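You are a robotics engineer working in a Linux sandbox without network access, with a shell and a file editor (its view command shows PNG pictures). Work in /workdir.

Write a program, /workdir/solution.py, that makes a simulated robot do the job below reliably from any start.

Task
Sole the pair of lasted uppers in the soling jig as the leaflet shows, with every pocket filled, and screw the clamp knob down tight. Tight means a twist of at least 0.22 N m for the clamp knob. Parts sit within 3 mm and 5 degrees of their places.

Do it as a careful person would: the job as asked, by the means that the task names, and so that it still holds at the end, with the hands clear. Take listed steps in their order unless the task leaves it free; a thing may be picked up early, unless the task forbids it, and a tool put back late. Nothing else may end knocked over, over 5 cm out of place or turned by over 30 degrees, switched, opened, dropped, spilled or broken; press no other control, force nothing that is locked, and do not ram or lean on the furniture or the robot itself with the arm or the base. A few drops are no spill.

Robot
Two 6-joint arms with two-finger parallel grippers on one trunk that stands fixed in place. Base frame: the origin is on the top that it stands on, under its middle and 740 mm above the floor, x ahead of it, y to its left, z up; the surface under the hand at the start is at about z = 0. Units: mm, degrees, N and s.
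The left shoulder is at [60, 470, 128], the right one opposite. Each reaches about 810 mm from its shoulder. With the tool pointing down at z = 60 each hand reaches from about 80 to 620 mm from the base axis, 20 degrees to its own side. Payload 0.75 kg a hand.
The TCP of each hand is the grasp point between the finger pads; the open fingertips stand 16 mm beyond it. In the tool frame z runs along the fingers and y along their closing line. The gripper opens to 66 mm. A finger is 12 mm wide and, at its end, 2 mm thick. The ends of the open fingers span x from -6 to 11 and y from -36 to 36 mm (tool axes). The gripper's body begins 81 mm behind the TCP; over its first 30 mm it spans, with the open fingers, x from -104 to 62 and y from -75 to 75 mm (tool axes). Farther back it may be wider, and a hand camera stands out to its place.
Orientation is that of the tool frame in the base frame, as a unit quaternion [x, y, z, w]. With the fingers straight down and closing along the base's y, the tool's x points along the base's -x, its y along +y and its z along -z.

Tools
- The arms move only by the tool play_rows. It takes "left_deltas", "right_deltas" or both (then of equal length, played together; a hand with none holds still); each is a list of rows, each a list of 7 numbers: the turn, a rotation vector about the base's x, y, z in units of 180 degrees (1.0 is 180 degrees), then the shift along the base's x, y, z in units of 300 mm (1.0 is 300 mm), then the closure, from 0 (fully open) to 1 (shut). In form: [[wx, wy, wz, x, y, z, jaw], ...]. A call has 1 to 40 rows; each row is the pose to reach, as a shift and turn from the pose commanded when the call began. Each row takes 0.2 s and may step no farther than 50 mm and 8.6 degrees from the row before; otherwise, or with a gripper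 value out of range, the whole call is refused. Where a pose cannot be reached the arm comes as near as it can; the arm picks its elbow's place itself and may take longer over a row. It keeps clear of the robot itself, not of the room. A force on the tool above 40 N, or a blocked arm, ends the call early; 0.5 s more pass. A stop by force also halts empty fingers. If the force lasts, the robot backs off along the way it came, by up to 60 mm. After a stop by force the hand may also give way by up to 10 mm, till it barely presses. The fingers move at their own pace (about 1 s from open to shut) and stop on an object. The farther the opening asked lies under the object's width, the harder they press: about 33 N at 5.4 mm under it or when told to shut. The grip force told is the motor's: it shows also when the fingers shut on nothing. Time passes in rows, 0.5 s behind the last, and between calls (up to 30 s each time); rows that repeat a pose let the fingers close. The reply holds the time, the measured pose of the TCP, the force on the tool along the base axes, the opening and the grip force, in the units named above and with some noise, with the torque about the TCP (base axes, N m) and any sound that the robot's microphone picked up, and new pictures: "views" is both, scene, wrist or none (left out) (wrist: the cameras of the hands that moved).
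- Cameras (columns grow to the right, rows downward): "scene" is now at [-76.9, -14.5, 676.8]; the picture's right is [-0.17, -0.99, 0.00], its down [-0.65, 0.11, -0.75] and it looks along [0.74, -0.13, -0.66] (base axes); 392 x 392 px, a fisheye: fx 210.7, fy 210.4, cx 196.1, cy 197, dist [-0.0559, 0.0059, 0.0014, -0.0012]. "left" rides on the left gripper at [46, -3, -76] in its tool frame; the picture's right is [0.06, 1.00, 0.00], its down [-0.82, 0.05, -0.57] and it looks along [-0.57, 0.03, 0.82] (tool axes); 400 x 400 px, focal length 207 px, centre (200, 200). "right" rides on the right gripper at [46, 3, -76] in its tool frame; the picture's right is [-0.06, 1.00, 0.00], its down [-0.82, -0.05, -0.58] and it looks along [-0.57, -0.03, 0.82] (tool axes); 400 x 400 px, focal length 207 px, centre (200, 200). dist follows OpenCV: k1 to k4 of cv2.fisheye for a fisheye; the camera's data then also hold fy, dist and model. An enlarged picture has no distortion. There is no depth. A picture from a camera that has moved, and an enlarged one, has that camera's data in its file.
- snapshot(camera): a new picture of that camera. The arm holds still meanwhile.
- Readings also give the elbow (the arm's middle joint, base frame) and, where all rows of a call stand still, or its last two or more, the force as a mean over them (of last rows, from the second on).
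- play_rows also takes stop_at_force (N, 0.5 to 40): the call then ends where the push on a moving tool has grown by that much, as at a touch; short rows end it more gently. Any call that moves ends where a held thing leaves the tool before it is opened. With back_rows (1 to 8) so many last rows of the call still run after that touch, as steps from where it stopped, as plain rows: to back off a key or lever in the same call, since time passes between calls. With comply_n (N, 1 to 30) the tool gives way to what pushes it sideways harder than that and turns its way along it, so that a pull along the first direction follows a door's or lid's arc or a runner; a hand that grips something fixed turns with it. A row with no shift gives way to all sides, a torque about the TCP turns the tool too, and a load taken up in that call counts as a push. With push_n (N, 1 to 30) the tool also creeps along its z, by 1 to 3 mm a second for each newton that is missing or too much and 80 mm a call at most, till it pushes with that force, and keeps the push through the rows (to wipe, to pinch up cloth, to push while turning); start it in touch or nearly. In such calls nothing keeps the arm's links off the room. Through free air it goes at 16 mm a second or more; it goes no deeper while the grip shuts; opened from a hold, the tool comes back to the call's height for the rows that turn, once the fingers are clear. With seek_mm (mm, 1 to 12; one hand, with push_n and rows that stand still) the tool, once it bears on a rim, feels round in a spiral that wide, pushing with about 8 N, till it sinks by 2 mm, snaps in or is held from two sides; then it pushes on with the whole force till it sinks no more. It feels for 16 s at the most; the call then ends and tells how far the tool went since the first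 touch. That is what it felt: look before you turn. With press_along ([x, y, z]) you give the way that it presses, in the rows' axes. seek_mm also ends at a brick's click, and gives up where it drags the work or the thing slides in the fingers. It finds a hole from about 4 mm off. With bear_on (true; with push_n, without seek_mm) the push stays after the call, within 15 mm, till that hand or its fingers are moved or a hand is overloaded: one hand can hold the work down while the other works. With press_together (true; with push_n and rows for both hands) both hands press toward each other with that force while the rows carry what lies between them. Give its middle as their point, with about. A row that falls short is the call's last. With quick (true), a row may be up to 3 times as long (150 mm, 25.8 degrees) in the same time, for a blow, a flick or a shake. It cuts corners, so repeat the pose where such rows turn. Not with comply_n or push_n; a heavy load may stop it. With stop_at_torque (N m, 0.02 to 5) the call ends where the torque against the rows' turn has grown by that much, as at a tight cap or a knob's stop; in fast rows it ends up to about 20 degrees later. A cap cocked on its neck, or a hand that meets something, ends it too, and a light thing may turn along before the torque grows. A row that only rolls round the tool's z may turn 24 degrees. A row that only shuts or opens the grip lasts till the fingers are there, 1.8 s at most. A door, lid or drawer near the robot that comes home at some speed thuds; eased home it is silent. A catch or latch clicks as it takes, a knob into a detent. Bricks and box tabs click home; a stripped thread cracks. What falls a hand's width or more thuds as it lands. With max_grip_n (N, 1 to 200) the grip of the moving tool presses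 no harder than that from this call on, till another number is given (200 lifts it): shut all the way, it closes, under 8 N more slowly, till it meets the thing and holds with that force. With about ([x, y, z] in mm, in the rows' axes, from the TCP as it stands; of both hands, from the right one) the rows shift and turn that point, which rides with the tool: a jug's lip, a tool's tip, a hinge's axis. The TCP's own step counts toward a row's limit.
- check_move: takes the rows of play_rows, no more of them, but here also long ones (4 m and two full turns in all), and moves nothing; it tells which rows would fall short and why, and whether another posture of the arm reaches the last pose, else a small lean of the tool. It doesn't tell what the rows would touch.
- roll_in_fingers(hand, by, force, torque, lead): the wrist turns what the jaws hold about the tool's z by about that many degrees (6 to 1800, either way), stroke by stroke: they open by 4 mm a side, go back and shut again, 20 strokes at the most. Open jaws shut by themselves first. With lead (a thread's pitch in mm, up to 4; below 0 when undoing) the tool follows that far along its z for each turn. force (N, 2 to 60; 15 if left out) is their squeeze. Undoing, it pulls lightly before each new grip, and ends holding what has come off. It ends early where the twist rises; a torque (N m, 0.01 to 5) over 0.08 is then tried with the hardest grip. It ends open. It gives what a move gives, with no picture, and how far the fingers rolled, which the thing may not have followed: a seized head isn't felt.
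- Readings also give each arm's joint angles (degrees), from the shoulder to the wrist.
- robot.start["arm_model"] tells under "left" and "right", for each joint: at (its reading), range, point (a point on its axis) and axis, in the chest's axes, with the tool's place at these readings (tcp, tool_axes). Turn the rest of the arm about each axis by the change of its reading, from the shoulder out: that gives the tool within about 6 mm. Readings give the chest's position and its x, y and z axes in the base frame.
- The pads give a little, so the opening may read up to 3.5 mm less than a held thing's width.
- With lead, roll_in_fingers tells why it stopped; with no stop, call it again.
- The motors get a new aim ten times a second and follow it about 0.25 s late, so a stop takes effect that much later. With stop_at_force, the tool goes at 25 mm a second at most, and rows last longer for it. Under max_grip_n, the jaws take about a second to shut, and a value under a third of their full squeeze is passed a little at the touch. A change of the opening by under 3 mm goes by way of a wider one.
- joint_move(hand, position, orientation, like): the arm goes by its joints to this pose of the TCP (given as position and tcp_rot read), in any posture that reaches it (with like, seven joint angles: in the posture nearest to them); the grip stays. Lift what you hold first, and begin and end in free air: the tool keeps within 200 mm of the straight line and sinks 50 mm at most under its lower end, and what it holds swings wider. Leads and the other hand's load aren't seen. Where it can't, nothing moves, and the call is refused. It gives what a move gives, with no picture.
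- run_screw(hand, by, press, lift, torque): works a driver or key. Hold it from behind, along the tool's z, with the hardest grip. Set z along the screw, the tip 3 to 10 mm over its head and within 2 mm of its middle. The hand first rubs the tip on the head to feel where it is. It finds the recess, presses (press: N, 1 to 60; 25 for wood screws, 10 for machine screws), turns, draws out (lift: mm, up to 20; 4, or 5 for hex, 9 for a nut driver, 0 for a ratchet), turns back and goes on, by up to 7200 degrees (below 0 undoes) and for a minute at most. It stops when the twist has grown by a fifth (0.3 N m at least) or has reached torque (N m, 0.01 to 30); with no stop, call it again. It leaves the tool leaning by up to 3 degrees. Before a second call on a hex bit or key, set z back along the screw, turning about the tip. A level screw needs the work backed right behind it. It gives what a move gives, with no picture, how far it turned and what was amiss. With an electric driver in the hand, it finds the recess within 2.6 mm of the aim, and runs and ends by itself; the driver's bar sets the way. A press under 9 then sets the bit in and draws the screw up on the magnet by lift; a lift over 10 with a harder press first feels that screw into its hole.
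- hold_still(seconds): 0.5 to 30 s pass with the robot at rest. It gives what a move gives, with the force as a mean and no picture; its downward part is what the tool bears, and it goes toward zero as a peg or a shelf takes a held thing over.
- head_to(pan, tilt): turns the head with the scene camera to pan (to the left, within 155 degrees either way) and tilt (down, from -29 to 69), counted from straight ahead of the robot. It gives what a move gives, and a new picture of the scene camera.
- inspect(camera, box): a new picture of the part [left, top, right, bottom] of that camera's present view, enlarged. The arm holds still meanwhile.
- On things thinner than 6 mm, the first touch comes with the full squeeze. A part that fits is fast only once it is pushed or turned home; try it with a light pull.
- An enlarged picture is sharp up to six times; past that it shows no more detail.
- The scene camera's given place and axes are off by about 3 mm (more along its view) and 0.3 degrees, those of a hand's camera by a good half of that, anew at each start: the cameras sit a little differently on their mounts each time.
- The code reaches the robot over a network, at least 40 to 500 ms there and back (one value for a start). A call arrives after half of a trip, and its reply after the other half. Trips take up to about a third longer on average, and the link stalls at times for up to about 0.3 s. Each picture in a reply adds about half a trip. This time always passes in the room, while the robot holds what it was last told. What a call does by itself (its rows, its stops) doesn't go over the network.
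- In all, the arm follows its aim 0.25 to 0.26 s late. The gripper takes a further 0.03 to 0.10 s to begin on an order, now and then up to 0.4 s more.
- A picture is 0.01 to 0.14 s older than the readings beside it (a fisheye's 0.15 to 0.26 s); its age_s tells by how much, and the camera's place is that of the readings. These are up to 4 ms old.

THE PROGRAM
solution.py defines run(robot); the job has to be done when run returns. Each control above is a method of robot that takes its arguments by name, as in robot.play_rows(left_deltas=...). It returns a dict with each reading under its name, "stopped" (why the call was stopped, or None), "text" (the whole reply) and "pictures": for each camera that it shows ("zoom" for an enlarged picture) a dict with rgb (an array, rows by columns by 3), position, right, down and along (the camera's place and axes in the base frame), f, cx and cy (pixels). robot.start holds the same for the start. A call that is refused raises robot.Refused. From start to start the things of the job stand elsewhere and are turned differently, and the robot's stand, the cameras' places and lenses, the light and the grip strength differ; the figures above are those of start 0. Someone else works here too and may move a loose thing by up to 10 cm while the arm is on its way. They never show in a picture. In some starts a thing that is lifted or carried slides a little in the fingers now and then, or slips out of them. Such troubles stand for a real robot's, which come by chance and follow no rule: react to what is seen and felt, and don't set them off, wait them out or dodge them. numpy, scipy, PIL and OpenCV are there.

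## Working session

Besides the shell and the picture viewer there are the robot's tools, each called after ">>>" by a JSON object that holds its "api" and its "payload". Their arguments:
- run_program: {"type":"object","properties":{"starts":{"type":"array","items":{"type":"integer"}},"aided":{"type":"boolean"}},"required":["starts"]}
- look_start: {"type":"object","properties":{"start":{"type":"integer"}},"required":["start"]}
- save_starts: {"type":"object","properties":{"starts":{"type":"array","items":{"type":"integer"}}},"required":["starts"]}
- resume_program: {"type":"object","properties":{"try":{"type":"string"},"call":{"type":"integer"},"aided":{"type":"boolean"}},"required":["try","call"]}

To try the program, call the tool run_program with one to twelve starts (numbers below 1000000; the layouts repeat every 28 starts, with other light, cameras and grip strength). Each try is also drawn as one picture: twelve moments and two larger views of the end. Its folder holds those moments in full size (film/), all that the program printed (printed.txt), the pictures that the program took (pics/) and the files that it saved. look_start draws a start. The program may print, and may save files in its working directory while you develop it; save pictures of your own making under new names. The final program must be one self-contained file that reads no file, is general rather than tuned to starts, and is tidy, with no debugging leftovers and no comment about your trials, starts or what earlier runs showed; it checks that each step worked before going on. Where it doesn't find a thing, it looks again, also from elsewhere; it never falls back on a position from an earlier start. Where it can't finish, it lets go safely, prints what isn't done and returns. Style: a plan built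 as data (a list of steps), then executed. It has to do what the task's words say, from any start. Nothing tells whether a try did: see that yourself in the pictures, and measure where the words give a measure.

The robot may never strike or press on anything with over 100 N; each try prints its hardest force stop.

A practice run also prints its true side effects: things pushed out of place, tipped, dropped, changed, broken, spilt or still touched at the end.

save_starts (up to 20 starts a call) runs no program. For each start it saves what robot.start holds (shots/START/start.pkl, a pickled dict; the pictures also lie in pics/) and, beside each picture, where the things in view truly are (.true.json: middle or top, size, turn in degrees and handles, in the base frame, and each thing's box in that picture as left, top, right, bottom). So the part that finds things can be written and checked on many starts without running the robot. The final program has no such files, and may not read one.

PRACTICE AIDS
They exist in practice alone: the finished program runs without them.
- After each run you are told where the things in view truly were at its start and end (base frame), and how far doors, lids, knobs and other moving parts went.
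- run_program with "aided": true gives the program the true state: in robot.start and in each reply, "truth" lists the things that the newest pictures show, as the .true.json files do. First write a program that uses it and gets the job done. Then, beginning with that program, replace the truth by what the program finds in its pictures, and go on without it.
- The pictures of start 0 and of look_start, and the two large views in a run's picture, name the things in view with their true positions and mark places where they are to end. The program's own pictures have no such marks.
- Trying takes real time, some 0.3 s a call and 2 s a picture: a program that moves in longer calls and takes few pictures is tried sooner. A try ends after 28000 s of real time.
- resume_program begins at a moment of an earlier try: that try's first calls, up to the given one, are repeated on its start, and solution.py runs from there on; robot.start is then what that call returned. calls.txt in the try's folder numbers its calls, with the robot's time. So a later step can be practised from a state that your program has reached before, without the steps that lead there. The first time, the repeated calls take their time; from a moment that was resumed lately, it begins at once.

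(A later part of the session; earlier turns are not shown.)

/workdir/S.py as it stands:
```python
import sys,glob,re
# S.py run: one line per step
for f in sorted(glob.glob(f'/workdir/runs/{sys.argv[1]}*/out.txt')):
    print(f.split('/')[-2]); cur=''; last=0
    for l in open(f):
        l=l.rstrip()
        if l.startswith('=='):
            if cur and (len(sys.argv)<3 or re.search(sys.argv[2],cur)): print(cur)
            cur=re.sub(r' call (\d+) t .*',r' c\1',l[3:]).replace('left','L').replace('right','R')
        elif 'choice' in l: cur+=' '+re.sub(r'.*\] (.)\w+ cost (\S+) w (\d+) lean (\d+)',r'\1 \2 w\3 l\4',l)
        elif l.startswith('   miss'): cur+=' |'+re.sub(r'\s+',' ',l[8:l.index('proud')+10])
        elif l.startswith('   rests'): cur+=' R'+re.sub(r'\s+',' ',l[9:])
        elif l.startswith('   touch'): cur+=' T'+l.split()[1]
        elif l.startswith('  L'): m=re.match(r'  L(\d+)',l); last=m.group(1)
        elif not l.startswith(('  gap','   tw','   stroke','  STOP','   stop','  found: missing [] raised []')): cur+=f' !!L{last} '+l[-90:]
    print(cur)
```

```bash
cd /workdir && python S.py 038_start40 | cut -c1-900; python S.py 038_start36 | tail -12 | cut -c1-700
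```

```text
038_start40
finding the things c0
L outsole c30 l 3.3 w56 l0 |[ 0.4 -0. 0.2 -0.1 -0. 0. ] proud 0.3  R[ 0.2 -0.1 0.2 -0.2 -0.1 0. ] 0.4
R outsole c51 r 2.9 w56 l0 |[-0.2 0.6 0.2 0.1 -0.3 0.2] proud 0.6  R[-0. 0.5 0.1 -0.6 -0.6 0.2] 1.0
L midsole c68 l 3.2 w56 l0 !!L27 left midsole: the left midsole is not where it should be
L midsole c93 l 3.1 w56 l0 |[ 0.5 -5.4 5.1 -1.4 0.1 0.6] proud 5.8  |[ 2.5 2. 4.9 -0.8 -0.7 0.4] proud 6.1  |[-0.3 0.9 8.9 -0.6 -0.4 0.3] proud 9.7  |[ 0.5 0.8 8.8 -0.2 -0.4 0.4] proud 9.4  |[ 0.7 0.1 9.7 -0.6 -0.5 0.5] proud 10.5 |[-3.4 0.4 8.8 -0.2 -0.5 0.4] proud 9.5  |[ 2.7 -4.8 5.7 -1.2 -0.5 -0.3] proud 6.8  |[-1.9 0.1 9.6 -0.6 -0.4 0.5] proud 10.3 !!L46 left midsole: the left midsole does not go into its place
L midsole c148 l 3.1 w56 l0 |[ 0.5 -0.7 1.4 -0. -1.2 -0. ] proud 3.2  |[ 0.3 -0.8 1.2 -0.4 -0.2 0. ] proud 1.7  R[ 0. -0.5 0.1 -0.5 -0.2 -0.1] 0.5
R midsole c169 r 2.8 w56 l0 |[-0.3 0.4 -0.4 0.3 -0.2 -0.1] proud 0.0  R[-0.2 -0. 0. 0.2 -0.3 -0.3] 0.5
L arch shank c186 l 3.0 w34 l6 |[-1.4 0.5 7.8 1. 0.5 0.1] proud 7.1  |[-1.7 0.4 7.8 0.6 0.6 -0.3] proud 7.1  |[-1.5 0.5 8.1 0.5 0.6 0. ] proud 7.3  |[1.3 1. 7.9 0.6 0.2 0.3] proud 7.1  |[-1.3 -0.1 8.4 0.5 0.4 -0.3] proud 7.6  |[-0.9 0.1 8.3 0.5 0.6 -0.1] proud 7.4  |[-1.1 0.8 8.1 0.6 0.7 -0.2] proud 7.2  |[ 1.2 -0.1 8. 0.7 0.1 -0.1] proud 7.2  !!L82 left arch shank: the arch shank does not go into its place
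L arch shank c252 l 2.8 w34 l0 |[ 1.9 -0.1 8.8 -0.5 -0.6 -0. ] proud 8.5  |[-0.4 -0.6 8.5 -0.5 -0. -0. ] proud 8.0  |[ 2. 0.2 7.6 -0.5 -0.7 0.2] proud 7.3  |[ 0.4 -0.3 8.6 -0.4 -0.2 -0. ] proud 8.4  |[ 1. 0.2 8.3 -0.4 -0.5 0.2] proud 7.9  |[-0.8 -0.2 8.4 -0.5 -0.1 -0.4] proud 7.9  |[-1. 1.2 8. -0.7 -0.2 -0.4] proud 7.5  |[ 1.5 0.6 8.1 -0.6 -0.8 -0.1] proud 7.9  !!L101 left arch shank: the arch shank does not go into its place
L arch shank c317 l 2.8 w34 l0 |[ 2. -0.2 8.5 -0.4 -0.7 0.1] proud 7.8  |[ 0.6 -1.5 8.3 -0.6 -0.4 0.1] proud 7.5  |[ 2.3 -0.3 8.2 -0.2 -0.7 0. ] proud 7.5  |[ 1.3 0.2 8.2 -0.4 -0.7 0.1] proud 7.5  |[-0.4 1. 8.5 -0.4 -0.2 -0.1] proud 7.6  |[-1. 0.4 8.6 -0.6 -0.2 0.1] proud 8.0  |[ 0.8 2.2 8.2 -0.4 -0.5 -0.3] proud 7.6  |[-1.6 -0.4 8.5 -0.8 -0.3 -0.2] proud 7.9  !!L124 left arch shank: the arch shank does not go into its place
L arch shank c383 l 2.8 w34 l0 |[ 1.7 -3. 8.6 -1. -0.4 0. ] proud 7.8  |[-0.1 0.3 9. -0.7 -0.3 -0.4] proud 7.3  |[ 2.6 0. 8.6 -0.6 -0.4 -0.1] proud 7.2  |[-0.7 1.3 8.5 -0.5 -0.3 -0.2] proud 7.2  |[-0.4 1.1 8.2 -0.4 -0.3 -0.5] proud 7.5  |[-1.5 -0.7 7.8 -0.8 -0. -0.1] proud 7.3  |[ 1.8 1. 7.2 -0.4 -0.5 -0. ] proud 6.8  |[-1.4 0.1 7.8 -0.5 -0.1 -0.1] proud 7.4  !!L145 left arch shank: the arch shank does not go into its place
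L arch shank c448 l 2.8 w34 l0 |[ 1.6 -0.4 7.7 -0.2 -0.1 0.1] proud 7.2  |[ 1.6 -0.2 7.9 -0.2 -0.1 0.2] proud 7.1  |[-0.5 -0.2 7.9 -0.5 -0.2 0.1] proud 7.3  |[ 0.7 0.1 8.9 -0.5 -0.5 0.2] proud 7.7  |[-1.3 1.1 8.3 -0.8 0. -0. ] proud 7.0  |[-0.2 -0.3 8.2 -0.5 -0.3 -0.3] proud 7.4  |[ 1.8 0.8 7.3 -0.4 -0.7 -0.1] proud 6.7  |[-0.6 -0.1 7.7 -0.6 -0.1 -0.2] proud 7.3  !!L164 left arch shank: the arch shank does not go into its place
L arch shank c514 l 2.8 w34 l0 |[ 2.4 -0.3 7.6 -0.3 -0.4 -0.1] proud 6.8  |[-0.4 -0.1 7.7 -0.6 -0.1 -0.1] proud 7.2  |[ 1.7 0.3 7.2 -0.3 -0.6 0.2] proud 6.8  |[-1.2 -1.1 7.8 -0.7 0. 0. ] proud 7.5  |[ 1.8 0.4 6.9 -0.3 -0.6 0.2] proud 6.6  |[ 0. -0.7 7.5 -0.7 -0.3 -0.1] proud 7.3  |[ 2. 1.5 6.9 -0.3 -0.6 0.3] proud 6.8  |[-1.9 -0.3 7.6 -0.8 -0.4 0.1] proud 7.5  !!L183 left arch shank: the arch shank does not go into its place
L arch shank c582 l 2.8 w34 l0 |[ 1.3 -0.6 8. -0.4 -0.5 -0.4] proud 6.7  |[-0.9 -0.2 8. -0.3 -0.1 -0.3] proud 6.9  |[ 2.2 0. 7.6 -0.1 -0.6 -0.3] proud 6.8  |[-0.4 -0.3 7.7 -0.3 -0.1 -0.3] proud 7.0  |[ 2.2 1.9 7.1 -0.2 -0.6 0.4] proud 6.6  |[ 0.5 -1.3 7.5 -0.6 -0.1 -0. ] proud 7.0  |[-0.8 0.1 7.6 -0.7 -0.1 0. ] proud 7.1  |[-1.2 0.4 7.7 -0.5 -0.2 -0.2] proud 7.2  !!L202 left arch shank: the arch shank does not go into its place
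L arch shank c646 l 2.8 w34 l0 |[ 1.6 0.4 7.6 -0.3 -0.6 0.2] proud 6.5  |[-0.1 -0.2 7.5 -0.4 -0. -0.5] proud 6.8  |[ 2.4 0.3 7. -0.3 -0.6 -0. ] proud 6.5  |[ 1.5 -1.2 7.1 -0.6 -0.2 0.2] proud 6.7  |[ 1.7 0.6 7. -0.2 -0.6 0.2] proud 6.7  |[-0.7 -0.6 7.1 -0.4 -0.2 -0. ] proud 6.9  |[-1.2 1.6 7.2 -0.2 -0.4 -0.2] proud 6.9  |[-2.2 0. 7. -0.4 0. 0.3] proud 6.9  !!L221 left arch shank: the arch shank does not go into its place !!L221 r, right upper, left cap, right cap, press bar, clamp knob, tightening, checking the clamp !!L221 END calls 705 t 1909.5 real 2294
L heel light c150 l 4.0 w18 l12 |[ 4.6 1.6 9.2 -0.6 -0.3 0.1] proud 4.7  |[ 0.6 0.5 5.8 -0.1 0.2 0.2] proud 0.8  T0.4
R heel light c174 r 3.3 w18 l12 |[-0.1 0.2 3.8 -0.5 -0. -0.3] proud 1.2  T-0.3
L heel pad c194 l 4.5 w18 l6 |[ 2.6 -2.3 8.7 -0.4 0.2 0.4] proud 3.2  |[ 0.5 -2.7 8.7 -0.2 0.4 0.2] proud 3.7  |[ 0.4 -0. 5.3 0. -0. -0.1] proud 0.6  T-0.1
L outer pad c222 l 5.2 w18 l6 |[ 1.4 -0.7 3.8 -0.1 0.2 -0.2] proud 0.0  T-0.7
L inner pad c243 l 4.4 w18 l6 |[ 1.6 -2.4 7.9 -0.5 0.4 0.3] proud 3.5  |[ 0.4 -2.6 11.8 -0.6 0.4 -0.1] proud 8.0  |[ 0.6 -1.2 9.4 -0.4 0.4 0.1] proud 5.9  |[ 2.8 0.2 3.7 -0.1 -0. 0.1] proud 0.4  T5.3 T3.2 T3.5 !!L143 left inner pad: the cushion pad is not flush with its pocket !!L143   found: missing [] raised [('cushion pad 10', 458.0, 24.0, 22.0)]
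L inner pad c289 !!L150   examined cushion pad 10 [457.6  25.   26. ] 90 tilt 1.6 [0.95 0.95 0.88 5.28 5.   5.44] l 10.8 w18 l12 RELAY !!L153 left inner pad: the fingers did not close on the cushion pad !!L153   found: missing [] raised [('cushion pad 13', 455.0, 25.0, 32.0)]
L inner pad c318 !!L160   examined cushion pad 13 [458.   45.4  26. ] 2 tilt 5.9 [0.8  0.75 0.78 3.97 4.25 5.5 ] l 10.9 w18 l0 RELAY !!L164 left inner pad: the fingers did not close on the cushion pad !!L164   found: missing [] raised [('cushion pad 13', 454.0, 26.0, 32.0)]
L inner pad c343 !!L171   examined cushion pad 13 [457.6  24.1  26.2] 2 tilt 4.7 [0.84 0.75 0.87 3.48 4.43 5.45] l 10.3 w18 l6 RELAY !!L173 left inner pad: the fingers did not close on the cushion pad !!L173   found: missing [] raised [('cushion pad 13', 454.0, 26.0, 32.0)]
L inner pad c366 !!L182   examined cushion pad 13 [457.2  24.3  25.9] 1 tilt 4.7 [0.83 0.77 0.83 3.8  4.58 5.48] l 10.3 w18 l12 RELAY !!L188 left inner pad: the fingers did not close on the cushion pad !!L188   found: missing [] raised [('cushion pad 13', 454.0, 25.0, 32.0)]
L inner pad c388 !!L197   examined cushion pad 13 [457.3  45.1  26.6] 2 tilt 6.3 [0.8  0.74 0.85 4.04 4.49 5.46] l 10.9 w18 l6 RELAY !!L203 left inner pad: the fingers did not close on the cushion pad !!L203   found: missing [] raised [('cushion pad 13', 454.0, 25.0, 32.0)]
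L inner pad c413 !!L210   examined cushion pad 13 [457.2  24.   26.9] -1 tilt 5.5 [0.81 0.73 0.93 3.51 4.32 5.48] l 11.3 w18 l20 RELAY !!L216 left inner pad: the fingers did not close on the cushion pad !!L216   found: missing [] raised [('cushion pad 13', 455.0, 25.0, 32.0)]
L inner pad c436 !!L223   examined cushion pad 13 [456.9  45.   26.5] 0 tilt 5.7 [0.78 0.73 0.82 3.94 4.32 5.54] r 14.0 w18 l28 RELAY !!L225 left inner pad: the fingers did not close on the cushion pad !!L225 r, right upper, left cap, right cap, press bar, clamp knob, tightening, checking the clamp !!L225 END calls 455 t 1157.1 real 1473
```

```bash
cd /workdir && awk '/== left midsole/{f=1} f{print} /== right midsole/{if(f) exit}' runs/038_start40/out.txt | cut -c1-200 | head -60; awk '/== left arch shank/{f=1} f{print}' runs/038_start40/out.txt | cut -c1-200 | head -24
```

```text
== left midsole call 68 t 143
  choice left midsole 2 [160. 276.] left cost 3.2 w 56 lean 0 
  L23 t midsole 2:0.89/361 sur 2.6 arm [-0.3 -0.2 -1.5] own [-1.1  2.  -0.1 -0.   0.  -0.2]
  L24 t midsole 2:0.81/462 sur 4.0 arm [ 0.9 -0.2 -1.2] own [-0.6 -0.  -0.2 -0.  -0.   0.1]
  gap 0.0 -> 55.0 32.8N z 30.4 F [-0.25  0.02  5.91]
  L25 t midsole 2:0.14/509 t outsole 0:0.00/0 sur 2.5 arm [-0.2 -0.5  0.1] own [ 1.4  1.  -1.7  2.9 -0.9 -1.4]
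  L26 t midsole 2:0.30/527 t outsole 0:0.00/0 sur 4.4 arm [-0.2 -0.5  0.1] own [-5.6  0.1 -3.  -2.7 -0.4  1.5]
  L27 t midsole 2:0.30/526 t outsole 0:0.00/0 sur 4.4 arm [-0.2 -0.5  0.1] own [-5.7  0.1 -2.9 -2.6 -0.5  1.5]
left midsole: the left midsole is not where it should be
  gap 64.9 -> 65.0 0.1N z 27.0 F [ 1.22 -2.13  6.9 ]
  found: missing [] raised []
== left midsole call 93 t 186
  choice left midsole 2 [189.  82.] left cost 3.1 w 56 lean 0 
  L28 t midsole 2:0.89/359 sur 4.1 arm [ 0.9 -0.6  0.7] own [-0.8 -0.7 -0.1  0.   0.   0. ]
  L29 t midsole 2:0.82/462 sur 3.5 arm [ 0.6 -0.2 -0.3] own [-0.1  0.2 -0.4 -0.   0.   0. ]
  gap 0.0 -> 54.9 32.7N z 28.3 F [-1.95  4.63  3.04]
  L30 t midsole 2:0.77/523 t outsole 0:0.00/0 sur 4.3 arm [-0.3 -0.5 -0.1] own [-1.9  2.6 -2.1 -7.1 -0.6 -1. ]
  L31 t midsole 2:0.79/523 t outsole 0:0.00/0 sur 2.2 arm [-0.5  0.2 -0.6] own [-0.  -0.  -0.  -0.3  0.1  0.1]
  L32 t midsole 2:0.79/525 t outsole 0:0.71/123 sur 2.9 arm [ 0.  -0.1 -0.1] own [-0.1  0.  -0.1  0.1  0.6  0.1]
   miss [ 0.5 -5.4  5.1 -1.4  0.1  0.6] proud 5.8 stop -3.3 [-7.7  8.6  4.7] like 
  L33 t midsole 2:0.79/525 t outsole 0:0.00/0 sur 1.1 arm [0.1 0.  0.1] own [-0.  0. -0.  0.  0.  0.]
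  L34 t midsole 2:0.79/523 t outsole 0:0.00/0 sur 1.9 arm [-0.1 -0.  -0.3] own [-0.  -0.  -0.1 -0.1  0.2  0.1]
   miss [ 2.5  2.   4.9 -0.8 -0.7  0.4] proud 6.1 stop -3.2 [-8.2 10.   6.7] like 
  L35 t midsole 2:0.78/523 t outsole 0:0.00/0 sur 0.5 arm [-0.1  0.   0. ] own [-0.  0. -0. -0. -0.  0.]
  L36 t midsole 2:0.78/524 t outsole 0:0.00/0 sur 1.3 arm [-0.  -0.1 -0.2] own [-0.   0.  -0.   0.   0.   0.1]
   miss [-0.3  0.9  8.9 -0.6 -0.4  0.3] proud 9.7 stop -3.0 [-10.6  15.    9.4] like 
  L37 t midsole 2:0.78/523 t outsole 0:0.00/0 sur 1.6 arm [0.1 0.1 0.2] own [-0.  0. -0.  0.  0.  0.]
  L38 t midsole 2:0.78/524 t outsole 0:0.00/0 sur 1.9 arm [-0.  -0.  -0.3] own [-0.   0.  -0.  -0.1 -0.   0.1]
   miss [ 0.5  0.8  8.8 -0.2 -0.4  0.4] proud 9.4 stop -3.0 [-12.8  16.2   9.4] like 
  L39 t midsole 2:0.78/524 t outsole 0:0.00/0 sur 1.0 arm [-0.   0.1  0.1] own [-0.   0.  -0.  -0.1 -0.   0. ]
  L40 t midsole 2:0.79/525 t outsole 0:0.00/0 sur 1.0 arm [-0.  -0.1 -0.1] own [-0.   0.  -0.  -0.1 -0.   0.1]
   miss [ 0.7  0.1  9.7 -0.6 -0.5  0.5] proud 10.5 stop -3.0 [-6.8  8.5 11.6] like 
  L41 t midsole 2:0.78/524 t outsole 0:0.00/0 sur 1.2 arm [0.  0.1 0.1] own [-0. -0. -0. -0.  0.  0.]
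  L42 t midsole 2:0.79/525 t outsole 0:0.00/0 sur 1.9 arm [-0.3 -0.  -0.2] own [-0.   0.  -0.   0.   0.   0.1]
   miss [-3.4  0.4  8.8 -0.2 -0.5  0.4] proud 9.5 stop -2.9 [-8.4  9.8 13.6] like 
  L43 t midsole 2:0.78/525 t outsole 0:0.00/0 sur 2.0 arm [ 0.2 -0.2  0.2] own [-0.  0.  0.  0. -0.  0.]
  L44 t midsole 2:0.78/523 t outsole 0:0.86/82 sur 1.2 arm [-0.1 -0.  -0. ] own [-0.  -0.  -0.1 -0.   0.5  0.1]
   miss [ 2.7 -4.8  5.7 -1.2 -0.5 -0.3] proud 6.8 stop -2.9 [-6.4  4.7  1.9] like 
  L45 t midsole 2:0.77/523 t outsole 0:0.00/0 sur 0.5 arm [ 0.  0. -0.] own [-0.  0. -0. -0.  0. -0.]
  L46 t midsole 2:0.78/523 t outsole 0:0.00/0 sur 1.2 arm [-0.1 -0.1 -0.1] own [-0.   0.  -0.   0.   0.   0.1]
   miss [-1.9  0.1  9.6 -0.6 -0.4  0.5] proud 10.3 stop -2.7 [-8.7  8.5 14.9] like 
left midsole: the left midsole does not go into its place
  gap 64.9 -> 62.4 0.1N z 30.7 F [-1.71  5.93 25.27]
  found: missing [] raised []
== left midsole call 148 t 312
  choice left midsole 2 [190. 150.] left cost 3.1 w 56 lean 0 
  L47 t midsole 2:0.86/360 sur 3.1 arm [ 0.9 -0.3  0.2] own [-0.  -0.1 -0.   0.   0.  -0.3]
  L48 t midsole 2:0.78/460 sur 3.9 arm [ 0.5 -0.4 -0.7] own [ 0.2  0.2 -0.3 -0.   0.1 -0. ]
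  gap 0.0 -> 55.0 33.0N z 30.2 F [ 1.07 -1.08  6.15]
  L49 t midsole 2:0.68/508 t outsole 0:0.00/0 sur 2.9 arm [-0.2 -0.5  0.3] own [-1.6  2.2 -2.   0.5  1.4 -0.4]
  L50 t midsole 2:0.79/503 t outsole 0:0.00/0 sur 3.2 arm [-0.2 -0.5  0.3] own [-2.5  2.8 -0.2  0.8  0.3 -0.1]
  L51 t midsole 2:0.79/502 t outsole 0:0.00/0 sur 2.4 arm [ 0.  -0.4 -0.1] own [-0.   0.   0.   0.2  0.1 -0. ]
  L52 t midsole 2:0.81/503 t outsole 0:0.00/0 sur 1.6 arm [-0.  -0.2  0. ] own [-0.  -0.   0.1  0.  -1.   0. ]
   miss [ 0.5 -0.7  1.4 -0.  -1.2 -0. ] proud 3.2 stop -6.6 [-15.3  18.3   5. ] like 
  L53 t midsole 2:0.81/503 t outsole 0:0.00/0 sur 1.4 arm [-0.   0.2 -0.2] own [-0.  0.  0.  0. -0. -0.]
  L54 t midsole 2:0.81/504 t outsole 0:0.00/0 sur 1.3 arm [-0.  -0.2 -0. ] own [-0.   0.  -0.  -0.1  0.1  0. ]
   miss [ 0.3 -0.8  1.2 -0.4 -0.2  0. ] proud 1.7 stop -6.8 [-12.4  14.5   4.5] like 
  gap 60.9 -> 61.2 0.0N z 47.0 F [-7.02  8.23 -2.2 ]
  L55 t midsole 2:0.90/440 sur 1.8 arm [-0.1  0.   0.2] own [ 0.  -0.5  0.1 -0.5 -0.2 -0.1]
   rests [ 0.  -0.5  0.1 -0.5 -0.2 -0.1] 0.5
== left arch shank call 186 t 399
  choice arch shank 5 [289. 190.] left cost 3.0 w 34 lean 6 
  L64 rch shank 5:0.82/72 sur 3.9 arm [ 0.5 -1.3 -0. ] own [ 0.3 -0.   0.  -0.   0.   0.7]
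  L65 rch shank 5:0.97/102 sur 2.3 arm [ 0.4 -0.3  0.2] own [-0.  -0.2  0.1 -0.   0.   0.1]
  gap 0.0 -> 32.8 33.1N z 27.1 F [-12.14   9.84  22.  ]
  L66 rch shank 5:0.88/88 t midsole 2:0.79/327 sur 8.7 arm [ 3.  -0.   0.2] own [-3.8  2.2  1.3 -0.1 -0.   0.2]
  L67 rch shank 5:0.90/88 t midsole 2:0.67/352 sur 4.6 arm [ 0.7 -0.  -0.3] own [ 0.1  0.1 -0.1 -0.  -0.   0.1]
  L68 rch shank 5:0.90/52 t midsole 2:0.66/364 sur 4.3 arm [ 0.5 -0.2 -0.1] own [ 0.  -0.  -0.   0.1  0.   0. ]
   miss [-1.4  0.5  7.8  1.   0.5  0.1] proud 7.1 stop 0.6 [ 4.5 -7.1 16.6] like 0.86
  L69 rch shank 5:0.93/88 t midsole 2:0.70/317 sur 2.9 arm [0.3 0.1 0.2] own [-0.  -0.1  0.   0.  -0.   0.1]
  L70 rch shank 5:0.87/54 t midsole 2:0.66/362 sur 2.7 arm [-0.1  0.1 -0.1] own [-0.  -0.   0.   0.1 -0.   0. ]
   miss [-1.7  0.4  7.8  0.6  0.6 -0.3] proud 7.1 stop 0.7 [ 0.9 -2.1 12.6] like 0.87
  L71 rch shank 5:0.92/88 t midsole 2:0.63/343 sur 3.4 arm [ 0.3 -0.1  0.3] own [ 0.1  0.1 -0.1  0.   0.   0. ]
  L72 rch shank 5:0.85/64 t midsole 2:0.52/368 sur 2.8 arm [ 0.   0.3 -0.1] own [ 0.  -0.  -0.1 -0.  -0.  -0. ]
   miss [-1.5  0.5  8.1  0.5  0.6  0. ] proud 7.3 stop 0.8 [-0.1  0.9  9.4] like 0.86
  L73 rch shank 5:0.95/88 t midsole 2:0.60/348 sur 4.1 arm [ 0.3 -0.2  0.5] own [-0.  0.  0.  0. -0.  0.]
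  L74 rch shank 5:0.92/52 t midsole 2:0.42/363 sur 3.2 arm [-0.1  0.  -0.4] own [-0.  -0.   0.   0.1  0.   0. ]
   miss [1.3 1.  7.9 0.6 0.2 0.3] proud 7.1 stop 0.8 [ 6.1 -5.7 11. ] like 0.85
  L75 rch shank 5:0.94/88 t midsole 2:0.57/347 sur 1.7 arm [ 0.1  0.1 -0. ] own [-0.   0.   0.   0.  -0.   0.1]
  L76 rch shank 5:0.85/88 t midsole 2:0.52/359 sur 3.0 arm [-0.3  0.2 -0.1] own [ 0.1  0.  -0.2  0.   0.  -0. ]
   miss [-1.3 -0.1  8.4  0.5  0.4 -0.3] proud 7.6 stop 0.8 [-6.6  6.8  6.6] like 0.89
  L77 rch shank 5:0.93/88 t midsole 2:0.57/342 sur 3.8 arm [0.3 0.  0.4] own [-0.1 -0.   0.1 -0.  -0.   0. ]
  L78 rch shank 5:0.81/88 t midsole 2:0.58/362 sur 2.0 arm [ 0.   0.1 -0.2] own [ 0.1  0.  -0.2  0.1  0.   0. ]
   miss [-0.9  0.1  8.3  0.5  0.6 -0.1] proud 7.4 stop 0.9 [-4.6  4.8  4.4] like 0.9
```

```bash
cd /workdir && head -32 runs/038_start40/out.txt | cut -c1-200; cat m_mount.py; cat dev.py | head -60; cat src/b_fit.py
```

```text
== finding the things call 0 t 0
  found: missing [] raised []
  L1 jig:0.90/378 sur 1.4 arm [  4.6  -5.3 -11.4] own [-0.  0. -0. -0. -0. -0.]
  L2 jig:0.92/344 sur 3.7 arm [ 7.3 -0.5 -1.1] own [ 0.  -0.1 -0.  -0.  -0.   0. ]
  L3 jig:0.89/344 sur 4.4 arm [ 1.7 -0.2 -0.5] own [ 0.  0. -0. -0.  0. -0.]
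  L4 jig:0.85/353 sur 3.8 arm [ 0.7 -2.9 -0.2] own [ 0.   0.  -0.  -0.  -0.  -0.1]
  L5 jig:0.89/365 sur 1.7 arm [ 0.9 -0.3 -0.3] own [ 0.  0.  0.  0. -0.  0.]
  L6 jig:0.83/370 sur 0.8 arm [ 5.6  1.  -1.4] own [ 0.  0.  0. -0.  0.  0.]
  L7 jig:0.85/319 sur 1.1 arm [-0.8 -0.8 -0.5] own [ 0. -0. -0.  0.  0.  0.]
  L8 jig:0.79/350 sur 0.7 arm [-0.2  0.1 -0.3] own [0. 0. 0. 0. 0. 0.]
  L9 jig:0.82/342 sur 0.8 arm [-0.2 -0.  -0.2] own [ 0. -0. -0.  0. -0.  0.]
  L10 jig:0.82/331 sur 0.9 arm [ 0.1 -0.1 -0.1] own [ 0.  0. -0.  0. -0. -0.]
== left outsole call 30 t 76
  choice left outsole 0 [422. 165.] left cost 3.3 w 56 lean 0 
  L11 t outsole 0:0.81/350 sur 5.8 arm [-5.1 -4.  -0.6] own [-2.5  0.8 -0.   0.   0.  -0.3]
  L12 t outsole 0:0.87/451 sur 2.5 arm [-0.5 -0.4 -0.2] own [ 0.9 -0.2 -0.1 -0.   0.  -0.1]
  gap 0.0 -> 56.7 32.9N z 25.4 F [-7.04  6.36 21.71]
  L13 t outsole 0:0.91/451 jig:0.85/80 sur 2.6 arm [ 0.  -0.2 -0.1] own [-0.9  3.   0.3  0.  -0.  -0.1]
  L14 t outsole 0:0.90/451 jig:0.85/97 sur 0.9 arm [0.  0.1 0.1] own [ 0. -0. -0. -0. -0.  0.]
  L15 t outsole 0:0.89/450 jig:0.86/137 sur 0.9 arm [-0.  -0.2 -0. ] own [-0.   0.  -0.1 -0.1  0.2  0. ]
   miss [ 0.4 -0.   0.2 -0.1 -0.   0. ] proud 0.3 stop -2.0 [-14.1  17.3   6.1] like 
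  gap 61.1 -> 61.1 0.9N z 38.1 F [-11.87  13.32   6.23]
  L16 t outsole 0:0.88/420 sur 0.5 arm [0. 0. 0.] own [ 0.2 -0.1  0.2 -0.2 -0.1  0. ]
   rests [ 0.2 -0.1  0.2 -0.2 -0.1  0. ] 0.4
== right outsole call 51 t 111
  choice right outsole 1 [ 397. -202.] right cost 2.9 w 56 lean 0 
  L17 t outsole 1:0.81/350 sur 2.2 arm [-0.9  1.2  0. ] own [-1.3  0.2  0.   0.  -0.   0.2]
  L18 t outsole 1:0.87/440 sur 3.8 arm [-0.1 -0.1 -0.8] own [ 0.   0.5  0.2 -0.  -0.  -0.1]
  gap 0.0 -> 56.1 32.0N z 19.1 F [-2.46 -2.65  3.27]
  L19 t outsole 1:0.85/470 jig:0.88/69 sur 1.3 arm [ 0.3 -0.3  0.3] own [ 0.3 -0.2 -0.2  0.  -0.  -0.4]
  L20 t outsole 1:0.87/471 jig:0.90/79 sur 1.9 arm [ 0.2 -0.3 -0.2] own [ 0.   0.  -0.1  0.1 -0.1 -0. ]
  L21 t outsole 1:0.88/473 jig:0.79/136 sur 1.5 arm [-0.3 -0.2  0.3] own [-0.   0.  -0.   0.2 -0.2 -0. ]
from dev import *
def mkview(d):
    v=View.__new__(View); v.__dict__.update(d); v.rgb=v.rgb.astype(np.float32); return v
if __name__=='__main__':
  ims=[]
  for d in sorted(glob.glob('runs/021_start*')):
    LOG=[l for l in pickle.load(open(d+'/log.pkl','rb')) if l['n']>0]
    for side in SIDES:
        ls=[l for l in LOG if l['side']==side and l['step']=='prep']
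        out=[]
        for l in ls:
            b=Belief(); b.reset('m',Arm.MOUNT_SPREAD); view=mkview(l['view'])
            lay=lambda values:[(view,FINGERS[s],inv(CAMERA_MOUNT[side]@twist(values['m']))@shift(y=s*l['gap']/2),True) for s in (-1,1)]
            fit=b.fit(['m'],lay,guesses=[{('m',2):z} for z in (-6,-3,0,3,6)])
            out.append(f"{fit.x[:3].round(1)} {np.mean(fit.scores):.2f}")
            if 'start10' in d and side=='right': ims.append(drawfit(fit,view))
        print(d[5:],side[0],l['gap'],' '.join(out))
  sheet(ims[:4],2)
import pickle,glob,json,sys,time
for f in sorted(glob.glob('/workdir/src/*.py')):
    exec(compile(open(f).read(),f,'exec'))
np.set_printoptions(precision=2,suppress=True,linewidth=200)
def draw(view,items,scale=2):
    im=cv2.resize(np.clip(view.rgb[...,::-1],0,255).astype(np.uint8),None,fx=scale,fy=scale,interpolation=cv2.INTER_CUBIC)
    for px,col in items:
        for u in px: cv2.circle(im,tuple(np.round(((u+.5)*scale-.5)*16).astype(int)),14,col,-1,cv2.LINE_AA,4)
    return im
def sheet(ims,cols,path='/tmp/m.png'):
    S=max(max(i.shape[:2]) for i in ims); o=[]
    for i in ims:
        c=np.zeros((S,S,3),np.uint8); c[:i.shape[0],:i.shape[1]]=i; o.append(c)
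    while len(o)%cols: o.append(np.zeros((S,S,3),np.uint8))
    cv2.imwrite(path,np.vstack([np.hstack(o[i:i+cols]) for i in range(0,len(o),cols)]))
def reading(l,h): return pose(l[h+'_position'],Rotation.from_quat(l[h+'_tcp_rot']).as_matrix())
def drawfit(fit,view,scale=2):
    it=[]
    for e,(f,w) in zip(fit.edges,fit.picks):
        if e.view is view and len(e): it+=[(e.pixels[w>0.4],(0,255,0)),(e.pixels[w<=0.4],(0,0,255))]
    return draw(view,it,scale)
def bundle(build,th,th0,ths,obs,reaches=(4,3,2,2),verbose=True,spacing=3.0):
    """build(th)->dict name->Shape. obs: dicts with x, info, layout(x,shapes)."""
    th=np.array(th,float); n=len(th); Pth=np.diag(1/np.square(ths))
    for reach in reaches:
        S=build(th); names={id(s):k for k,s in S.items()}
        dS=[build(th+0.01*e) for e in np.eye(n)]
        D={k:np.stack([(d[k].points-S[k].points)/0.01 for d in dS],2) for k in S}
        data=[]
        for o in obs:
            lo=lambda x:o['layout'](x,S); lay=lo(o['x']); E=edges_in(lay,spacing); tr=[l for l in lay if l[3]]
            Jx=np.einsum('nk,nkj->nj',np.vstack([e.normals for e in E]),linearise(lo,o['x'],E)); Jt=[]
            for e,(v,s,T,_) in zip(E,tr):
                if not len(e): continue
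                e.scan(reach+1)
                G=np.stack([(e.offsets(T,e.points+0.01*a)-e.offsets(T))/0.01 for a in np.eye(3)],1)
                if id(s) in names:
                    d=D[names[id(s)]]; dP=d[e.first]*(1-e.share[...,None])+d[e.second]*e.share[...,None]; Jt.append(np.einsum('nk,nkj->nj',G,dP))
                else: Jt.append(np.zeros((len(e),n)))
            E=[e for e in E if len(e)]
            if not E: continue
            data.append(dict(o=o,E=E,Jx=Jx,Jt=np.vstack(Jt),dx=np.zeros(len(o['x'])),cuts=np.cumsum([len(e) for e in E])[:-1],tw=np.concatenate([e.weights for e in E])))
        dt=np.zeros(n)
        for spread in np.geomspace(reach*0.6,max(0.7,reach*0.2),5):
            H=Pth.copy(); g=-Pth@(th-th0); 
            for d in data:
                off=d['Jx']@d['dx']+d['Jt']@dt
                pk=[e.choose(a,spread) for e,a in zip(d['E'],np.split(off,d['cuts']))]
                f,w=(np.concatenate(c) for c in zip(*pk)); d['res']=f-off; d['w']=w; w=w*d['tw']; o=d['o']
                o['edges'],o['picks']=d['E'],pk
                A=(d['Jx'].T*w)@d['Jx']+o['info']; B=(d['Jx'].T*w)@d['Jt']; a=(d['Jx'].T*w)@f-o['info']@o['x']
                d['Ai']=np.linalg.inv(A); d['B']=B; d['a']=a
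                H+=(d['Jt'].T*w)@d['Jt']-B.T@d['Ai']@B; g+=(d['Jt'].T*w)@f-B.T@d['Ai']@a
            dt=np.linalg.solve(H,g)
            for d in data: d['dx']=d['Ai']@(d['a']-d['B']@dt)
        th=th+dt
        for d in data: d['o']['x']=d['o']['x']+d['dx']; d['o']['score']=d['w'].mean()
        r=np.concatenate([d['res'] for d in data]); w=np.concatenate([d['w'] for d in data])
        if verbose: print('reach',reach,'rms',np.sqrt((w*r*r).sum()/w.sum()).round(3),'score',w.mean().round(3),'step',np.abs(dt).max().round(2),flush=True)
    return th,np.sqrt(np.diag(np.linalg.inv(H)))


# ---------------------------------------------------------------- fitting shapes to the edges in pictures

class Shape:
    """Corner points, with the convex pieces, marked lines and solids that are made of them.

    A look is a colour weighting that rises from the inside of an edge to its outside.
    """

    def __init__(self, margin=1.5):
        self.margin = margin
        self.points = np.zeros((0, 3))
        self.pieces, self.lines, self.solids = [], [], []

    def _keep(self, points):
        first = len(self.points)
        self.points = np.vstack([self.points, points])
        return np.arange(first, len(self.points))

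    def piece(self, points, look, either=False, group=None, weight=1.0):
        """A convex piece whose silhouette shows; the pieces of a group have one silhouette."""
        self.pieces.append((self._keep(points), look, either, group, weight))
        return self

    def line(self, points, look, either=False, weight=1.0, closed=True):
        """An edge that runs anticlockwise round its inside; a closed one shows only from above."""
        index = self._keep(points)
        self.lines.append((np.r_[index, index[0]] if closed else index, look, either, weight))
        return self

    def solid(self, points):
        """A convex body that hides what lies behind it."""
        self.solids.append(np.unique(ConvexHull(points).equations.round(4), axis=0))
        return self


class View:
    """A picture without distortion, and its camera's pose as given."""

    def __init__(self, picture):
        self.rgb = picture['rgb'].astype(np.float32)
        self.f = float(picture['f'])
        self.centre = np.array([picture['cx'], picture['cy']], float) - 0.5
        axes = np.array([picture['right'], picture['down'], picture['along']]).T
        self.given = pose(picture['position'], Rotation.from_matrix(axes).as_matrix())
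        self.size = np.array(self.rgb.shape[1::-1])

    def pixels(self, points):
        return self.centre + self.f * points[:, :2] / np.maximum(points[:, 2:], 1.0)

    def rays(self, pixels):
        return np.c_[(np.atleast_2d(pixels) - self.centre) / self.f, np.ones(len(np.atleast_2d(pixels)))]

    def colours(self, pixels):
        maps = pixels.astype(np.float32).reshape(len(pixels), -1, 2)
        found = cv2.remap(self.rgb, maps, None, cv2.INTER_LINEAR, borderMode=cv2.BORDER_REPLICATE)
        return found.reshape(*pixels.shape[:-1], 3)


def hidden(points, shape, T, margin):
    """Which points (camera frame) lie behind the solids of a shape at T."""
    back = inv(T)
    eye, ends = back[:3, 3], carry(back, points)
    result = np.zeros(len(points), bool)
    for planes in shape.solids:
        start = planes[:, :3] @ eye + planes[:, 3] - margin
        rate = (ends - eye) @ planes[:, :3].T
        meet = -start / np.where(np.abs(rate) < 1e-9, 1e-9, rate)
        enter = np.where(rate < 0, meet, 0).max(1)
        leave = np.where(rate >= 0, meet, 1).min(1)
        result |= np.maximum(enter, 0) < np.minimum(leave, 1)
    return result


class Edges:
    """Sample points on the edges that a shape at T (camera frame) shows in a view."""

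    def __init__(self, view, shape, T, covers, spacing=4.0):
        seen = carry(T, shape.points)
        flat_points = view.pixels(seen)
        spans, unions = [], {}
        for index, look, either, group, weight in shape.pieces:
            if seen[index, 2].min() < 12:
                continue
            ring = index[cv2.convexHull(flat_points[index].astype(np.float32), returnPoints=False).ravel()]
            if weight:
                spans.append((np.r_[ring, ring[0]], 1.0, look, either, group, weight))
            if group:
                mask = unions.setdefault(group, np.zeros(view.size[::-1], np.uint8))
                cv2.fillConvexPoly(mask, np.round(flat_points[ring] * 16).astype(np.int32), 1, shift=4)
        eye_height = inv(T)[2, 3]
        for index, look, either, weight in shape.lines:
            if index[0] != index[-1] or eye_height > shape.points[index, 2].max():
                spans.append((index, -1.0, look, either, None, weight))
        parts = [self._sample(view, seen, flat_points, span, unions, spacing) for span in spans]
        table = np.vstack(parts) if parts else np.zeros((0, 12))
        first, second, share = table[:, 0].astype(int), table[:, 1].astype(int), table[:, 2:3]
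        points = seen[first] * (1 - share) + seen[second] * share
        keep = np.ones(len(table), bool)
        for other, where, margin in covers:
            keep &= ~hidden(points, other, where, margin)
        table = table[keep]
        self.first, self.second, self.share = first[keep], second[keep], share[keep]
        self.pixels, self.normals, self.looks = table[:, 3:5], table[:, 5:7], table[:, 7:10]
        self.either, self.weights = table[:, 10] > 0, table[:, 11]
        self.view, self.points = view, self.among(shape.points)

    @staticmethod
    def _sample(view, seen, flat_points, span, unions, spacing):
        ring, side, look, either, group, weight = span
        a, b = ring[:-1], ring[1:]
        ahead = (seen[a, 2] > 12) & (seen[b, 2] > 12)
        a, b = a[ahead], b[ahead]
        step = flat_points[b] - flat_points[a]
        lengths = norm(step)
        ends = np.cumsum(lengths)
        if not len(ends) or ends[-1] < 2 * spacing:
            return np.zeros((0, 12))
        marks = np.arange(spacing / 2, ends[-1], spacing)
        k = np.searchsorted(ends, marks)
        t = 1 - (ends[k] - marks) / np.maximum(lengths[k], 1e-9)
        pixels = flat_points[a[k]] + t[:, None] * step[k]
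        normals = side * unit(np.c_[step[k, 1], -step[k, 0]])
        share = t * seen[a[k], 2] / (t * seen[a[k], 2] + (1 - t) * seen[b[k], 2])
        table = np.c_[a[k], b[k], share, pixels, normals, np.tile([*look, either, weight], (len(k), 1))]
        table = table[np.all((pixels > 3) & (pixels < view.size - 4), 1)]
        if group:
            beyond = np.round(table[:, 3:5] + 2.0 * table[:, 5:7]).astype(int)
            table = table[unions[group][beyond[:, 1], beyond[:, 0]] == 0]
        return table

    def __len__(self):
        return len(self.pixels)

    def among(self, points):
        return points[self.first] * (1 - self.share) + points[self.second] * self.share

    def offsets(self, T, points=None):
        """How far the samples have moved outward, in pixels, if the shape is at T."""
        moved = self.view.pixels(carry(T, self.points if points is None else points))
        return np.sum((moved - self.pixels) * self.normals, 1)

    def scan(self, reach):
        """Find the candidate edges along each sample's normal: their offsets and strengths."""
        steps = np.arange(-reach - 2, reach + 3.0)
        across = np.c_[-self.normals[:, 1], self.normals[:, 0]]
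        grid = self.pixels[:, None] + steps[:, None] * self.normals[:, None]
        colours = sum(self.view.colours(grid + side * across[:, None]) for side in (-1, 0, 1)) / 3
        value = np.einsum('nsc,nc->ns', colours, self.looks)
        slope = value[:, 2:] - value[:, :-2]
        slope = np.where(self.either[:, None], np.abs(slope), slope)
        left, mid, right = slope[:, :-2], slope[:, 1:-1], slope[:, 2:]
        peak = (mid > left) & (mid >= right)
        self.found = steps[2:-2] + np.where(peak, (right - left) / np.maximum(4 * mid - 2 * left - 2 * right, 1e-6), 0)
        level = colours.max(2)
        contrast = mid / (np.maximum(level[:, 4:], level[:, :-4]) + 30)
        self.strength = np.where(peak, np.clip((contrast - 0.02) / 0.12, 0, 1) + 0.3 * np.clip(contrast, 0, 1), 0)

    def choose(self, offsets, spread):
        """The likeliest candidate for each sample, and how much it counts."""
        score = self.strength * np.exp(-0.5 * ((self.found - offsets[:, None]) / spread) ** 2)
        best = score.argmax(1)
        rows = np.arange(len(best))
        return self.found[rows, best], np.minimum(score[rows, best], 1.0)

    def vote(self, reach):
        """The shift of the whole pattern within the picture that meets the most edges, and its score."""
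        pad = reach + 2
        smooth = cv2.GaussianBlur(self.view.rgb, (0, 0), 1.3)
        level = cv2.dilate(smooth.max(2), np.ones((5, 5), np.uint8))[..., None] + 30
        slopes = [np.pad(np.gradient(smooth, axis=a) / level, ((pad, pad), (pad, pad), (0, 0))) for a in (1, 0)]
        total = np.zeros((2 * reach + 1,) * 2)
        for (u, v), n, look, either in zip(np.round(self.pixels).astype(int) + pad, self.normals, self.looks, self.either):
            window = np.s_[v - reach:v + reach + 1, u - reach:u + reach + 1]
            slope = (n[0] * slopes[0][window] + n[1] * slopes[1][window]) @ look
            total += np.tanh((np.abs(slope) * 0.6 if either else np.maximum(slope, 0)) / 0.05)
        v, u = np.unravel_index(total.argmax(), total.shape)
        return np.array([u - reach, v - reach], float), total.max() / max(len(self), 1)


def edges_in(layout, spacing=4.0):
    """The edges of every tracked shape. A layout lists (view, shape, pose in the camera frame, tracked)."""
    return [Edges(view, shape, T, [(s, W, s.margin) for v, s, W, _ in layout if v is view and s is not shape], spacing)
            for view, shape, T, tracked in layout if tracked]


def tracked_poses(layout):
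    return [T for _, _, T, tracked in layout if tracked]


def linearise(layout_of, x, edges):
    """The change of each sample's pixel position with the unknowns."""
    def pixels(values):
        return np.vstack([e.view.pixels(carry(T, e.points)) for e, T in zip(edges, tracked_poses(layout_of(values)))])
    base = pixels(x)
    return np.stack([(pixels(x + step) - base) / 0.01 for step in 0.01 * np.eye(len(x))], 2)


def coarse_fit(layout_of, x, information, reach):
    """Move the unknowns so that the first tracked shape lies where its pattern fits best."""
    edges = edges_in(layout_of(x), 6.0)[:1]
    if len(edges[0]) < 6:
        return x, 0.0
    offset, score = edges[0].vote(reach)
    J = linearise(layout_of, x, edges).reshape(-1, len(x))
    weight = 10.0 / len(edges[0])
    wanted = np.tile(offset, len(edges[0]))
    return x + np.linalg.solve(weight * J.T @ J + information, weight * J.T @ wanted), score


class Fit:
    """The unknowns that lay the tracked shapes on their edges, given a prior round zero."""

    NOISE = 1.0

    def __init__(self, layout_of, x, information, reaches=(8, 4, 2)):
        for reach in reaches:
            edges = edges_in(layout_of(x))
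            J = np.einsum('nk,nkj->nj', np.vstack([e.normals for e in edges]), linearise(layout_of, x, edges))
            cuts = np.cumsum([len(e) for e in edges])[:-1]
            trust = np.concatenate([e.weights for e in edges]) / self.NOISE ** 2
            step = np.zeros(len(x))
            for e in edges:
                if len(e):
                    e.scan(reach + 1)
            for spread in np.geomspace(reach * 0.6, max(0.7, reach * 0.2), 6):
                picks = [e.choose(o, spread) if len(e) else (o, o) for e, o in zip(edges, np.split(J @ step, cuts))]
                found, weight = (np.concatenate(column) for column in zip(*picks))
                weighted = J.T * (weight * trust / max(1.0, spread))
                step = np.linalg.solve(weighted @ J + information, weighted @ found - information @ x)
            x = x + step
        self.x, self.edges, self.picks = x, edges, picks
        self.evidence = weighted @ J
        self.covariance = np.linalg.inv(self.evidence + information)
        self.counts = [len(e) for e in edges]
        self.scores = [float(np.average(w, weights=e.weights)) if len(e) else 0.0 for e, (_, w) in zip(edges, picks)]
        self.merit = np.dot(self.scores, self.counts) / max(sum(self.counts), 1)


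def prior(*deviations):
    return np.diag(1.0 / np.square(np.concatenate([np.atleast_1d(d) for d in deviations]).astype(float)))


class Belief:
    """Named groups of unknowns with one joint Gaussian estimate."""

    def __init__(self):
        self.mean, self.covariance, self.index = np.zeros(0), np.zeros((0, 0)), {}

    def __getitem__(self, name):
        return self.mean[self.index[name]]

    def reset(self, name, deviations):
        if name not in self.index:
            self.index[name] = np.arange(len(self.mean), len(self.mean) + len(deviations))
            self.mean = np.pad(self.mean, (0, len(deviations)))
            self.covariance = np.pad(self.covariance, (0, len(deviations)))
        self.fade(name, 0.0, deviations)

    def fade(self, name, kept, deviations):
        """Let a group forget what it knew, down to the kept share."""
        i = self.index[name]
        self.mean[i] *= kept
        self.covariance[i] *= kept
        self.covariance[:, i] *= kept
        self.covariance[i, i] += (1 - kept ** 2) * np.square(deviations)

    def loosen(self, name, deviations):
        i = self.index[name]
        self.covariance[i, i] += np.square(deviations)

    def deviation(self, name):
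        return np.sqrt(np.diag(self.covariance)[self.index[name]])

    def fit(self, names, layout_from, reaches=(8, 4, 2), search=0, guesses=({},)):
        """Fit these groups to pictures; layout_from takes their values. The belief stays as it is.

        Each guess maps (group, place) to a first offset; the best of the fits that begin there is given.
        """
        index = np.concatenate([self.index[n] for n in names])
        known = {n: self.mean[i] for n, i in self.index.items()}
        cuts = np.cumsum([len(self.index[n]) for n in names])[:-1]
        information = np.linalg.inv(self.covariance[np.ix_(index, index)])

        def values(x):
            return {**known, **dict(zip(names, np.split(self.mean[index] + x, cuts)))}

        def layout_of(x):
            return layout_from(values(x))

        def fit_from(guess):
            x = np.zeros(len(index))
            for (name, place), offset in guess.items():
                x[index == self.index[name][place]] = offset
            if search:
                x, _ = coarse_fit(layout_of, x, information, search)
            fit = Fit(layout_of, x, information, reaches)
            fit.index, fit.information, fit.values = index, information, values(fit.x)
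            fit.surprise = float(np.sqrt(fit.x @ information @ fit.x))
            return fit

        return max(map(fit_from, guesses), key=lambda fit: fit.merit - fit.surprise / 100)

    def accept(self, fit):
        gain = self.covariance[:, fit.index] @ fit.information
        self.mean = self.mean + gain @ fit.x
        change = self.covariance[np.ix_(fit.index, fit.index)] - fit.covariance
        self.covariance = self.covariance - gain @ change @ gain.T
        self.covariance = (self.covariance + self.covariance.T) / 2
```

```bash
cd /workdir && python - <<'EOF'
import cv2, numpy as np
ims=[cv2.imread(f'runs/038_start40/L{n:03d}.jpg') for n in (1,65,66,68)]
cv2.imwrite('/tmp/m.png', np.vstack([np.hstack(ims[:2]),np.hstack(ims[2:])]))
EOF
```

```text
(no output)
```

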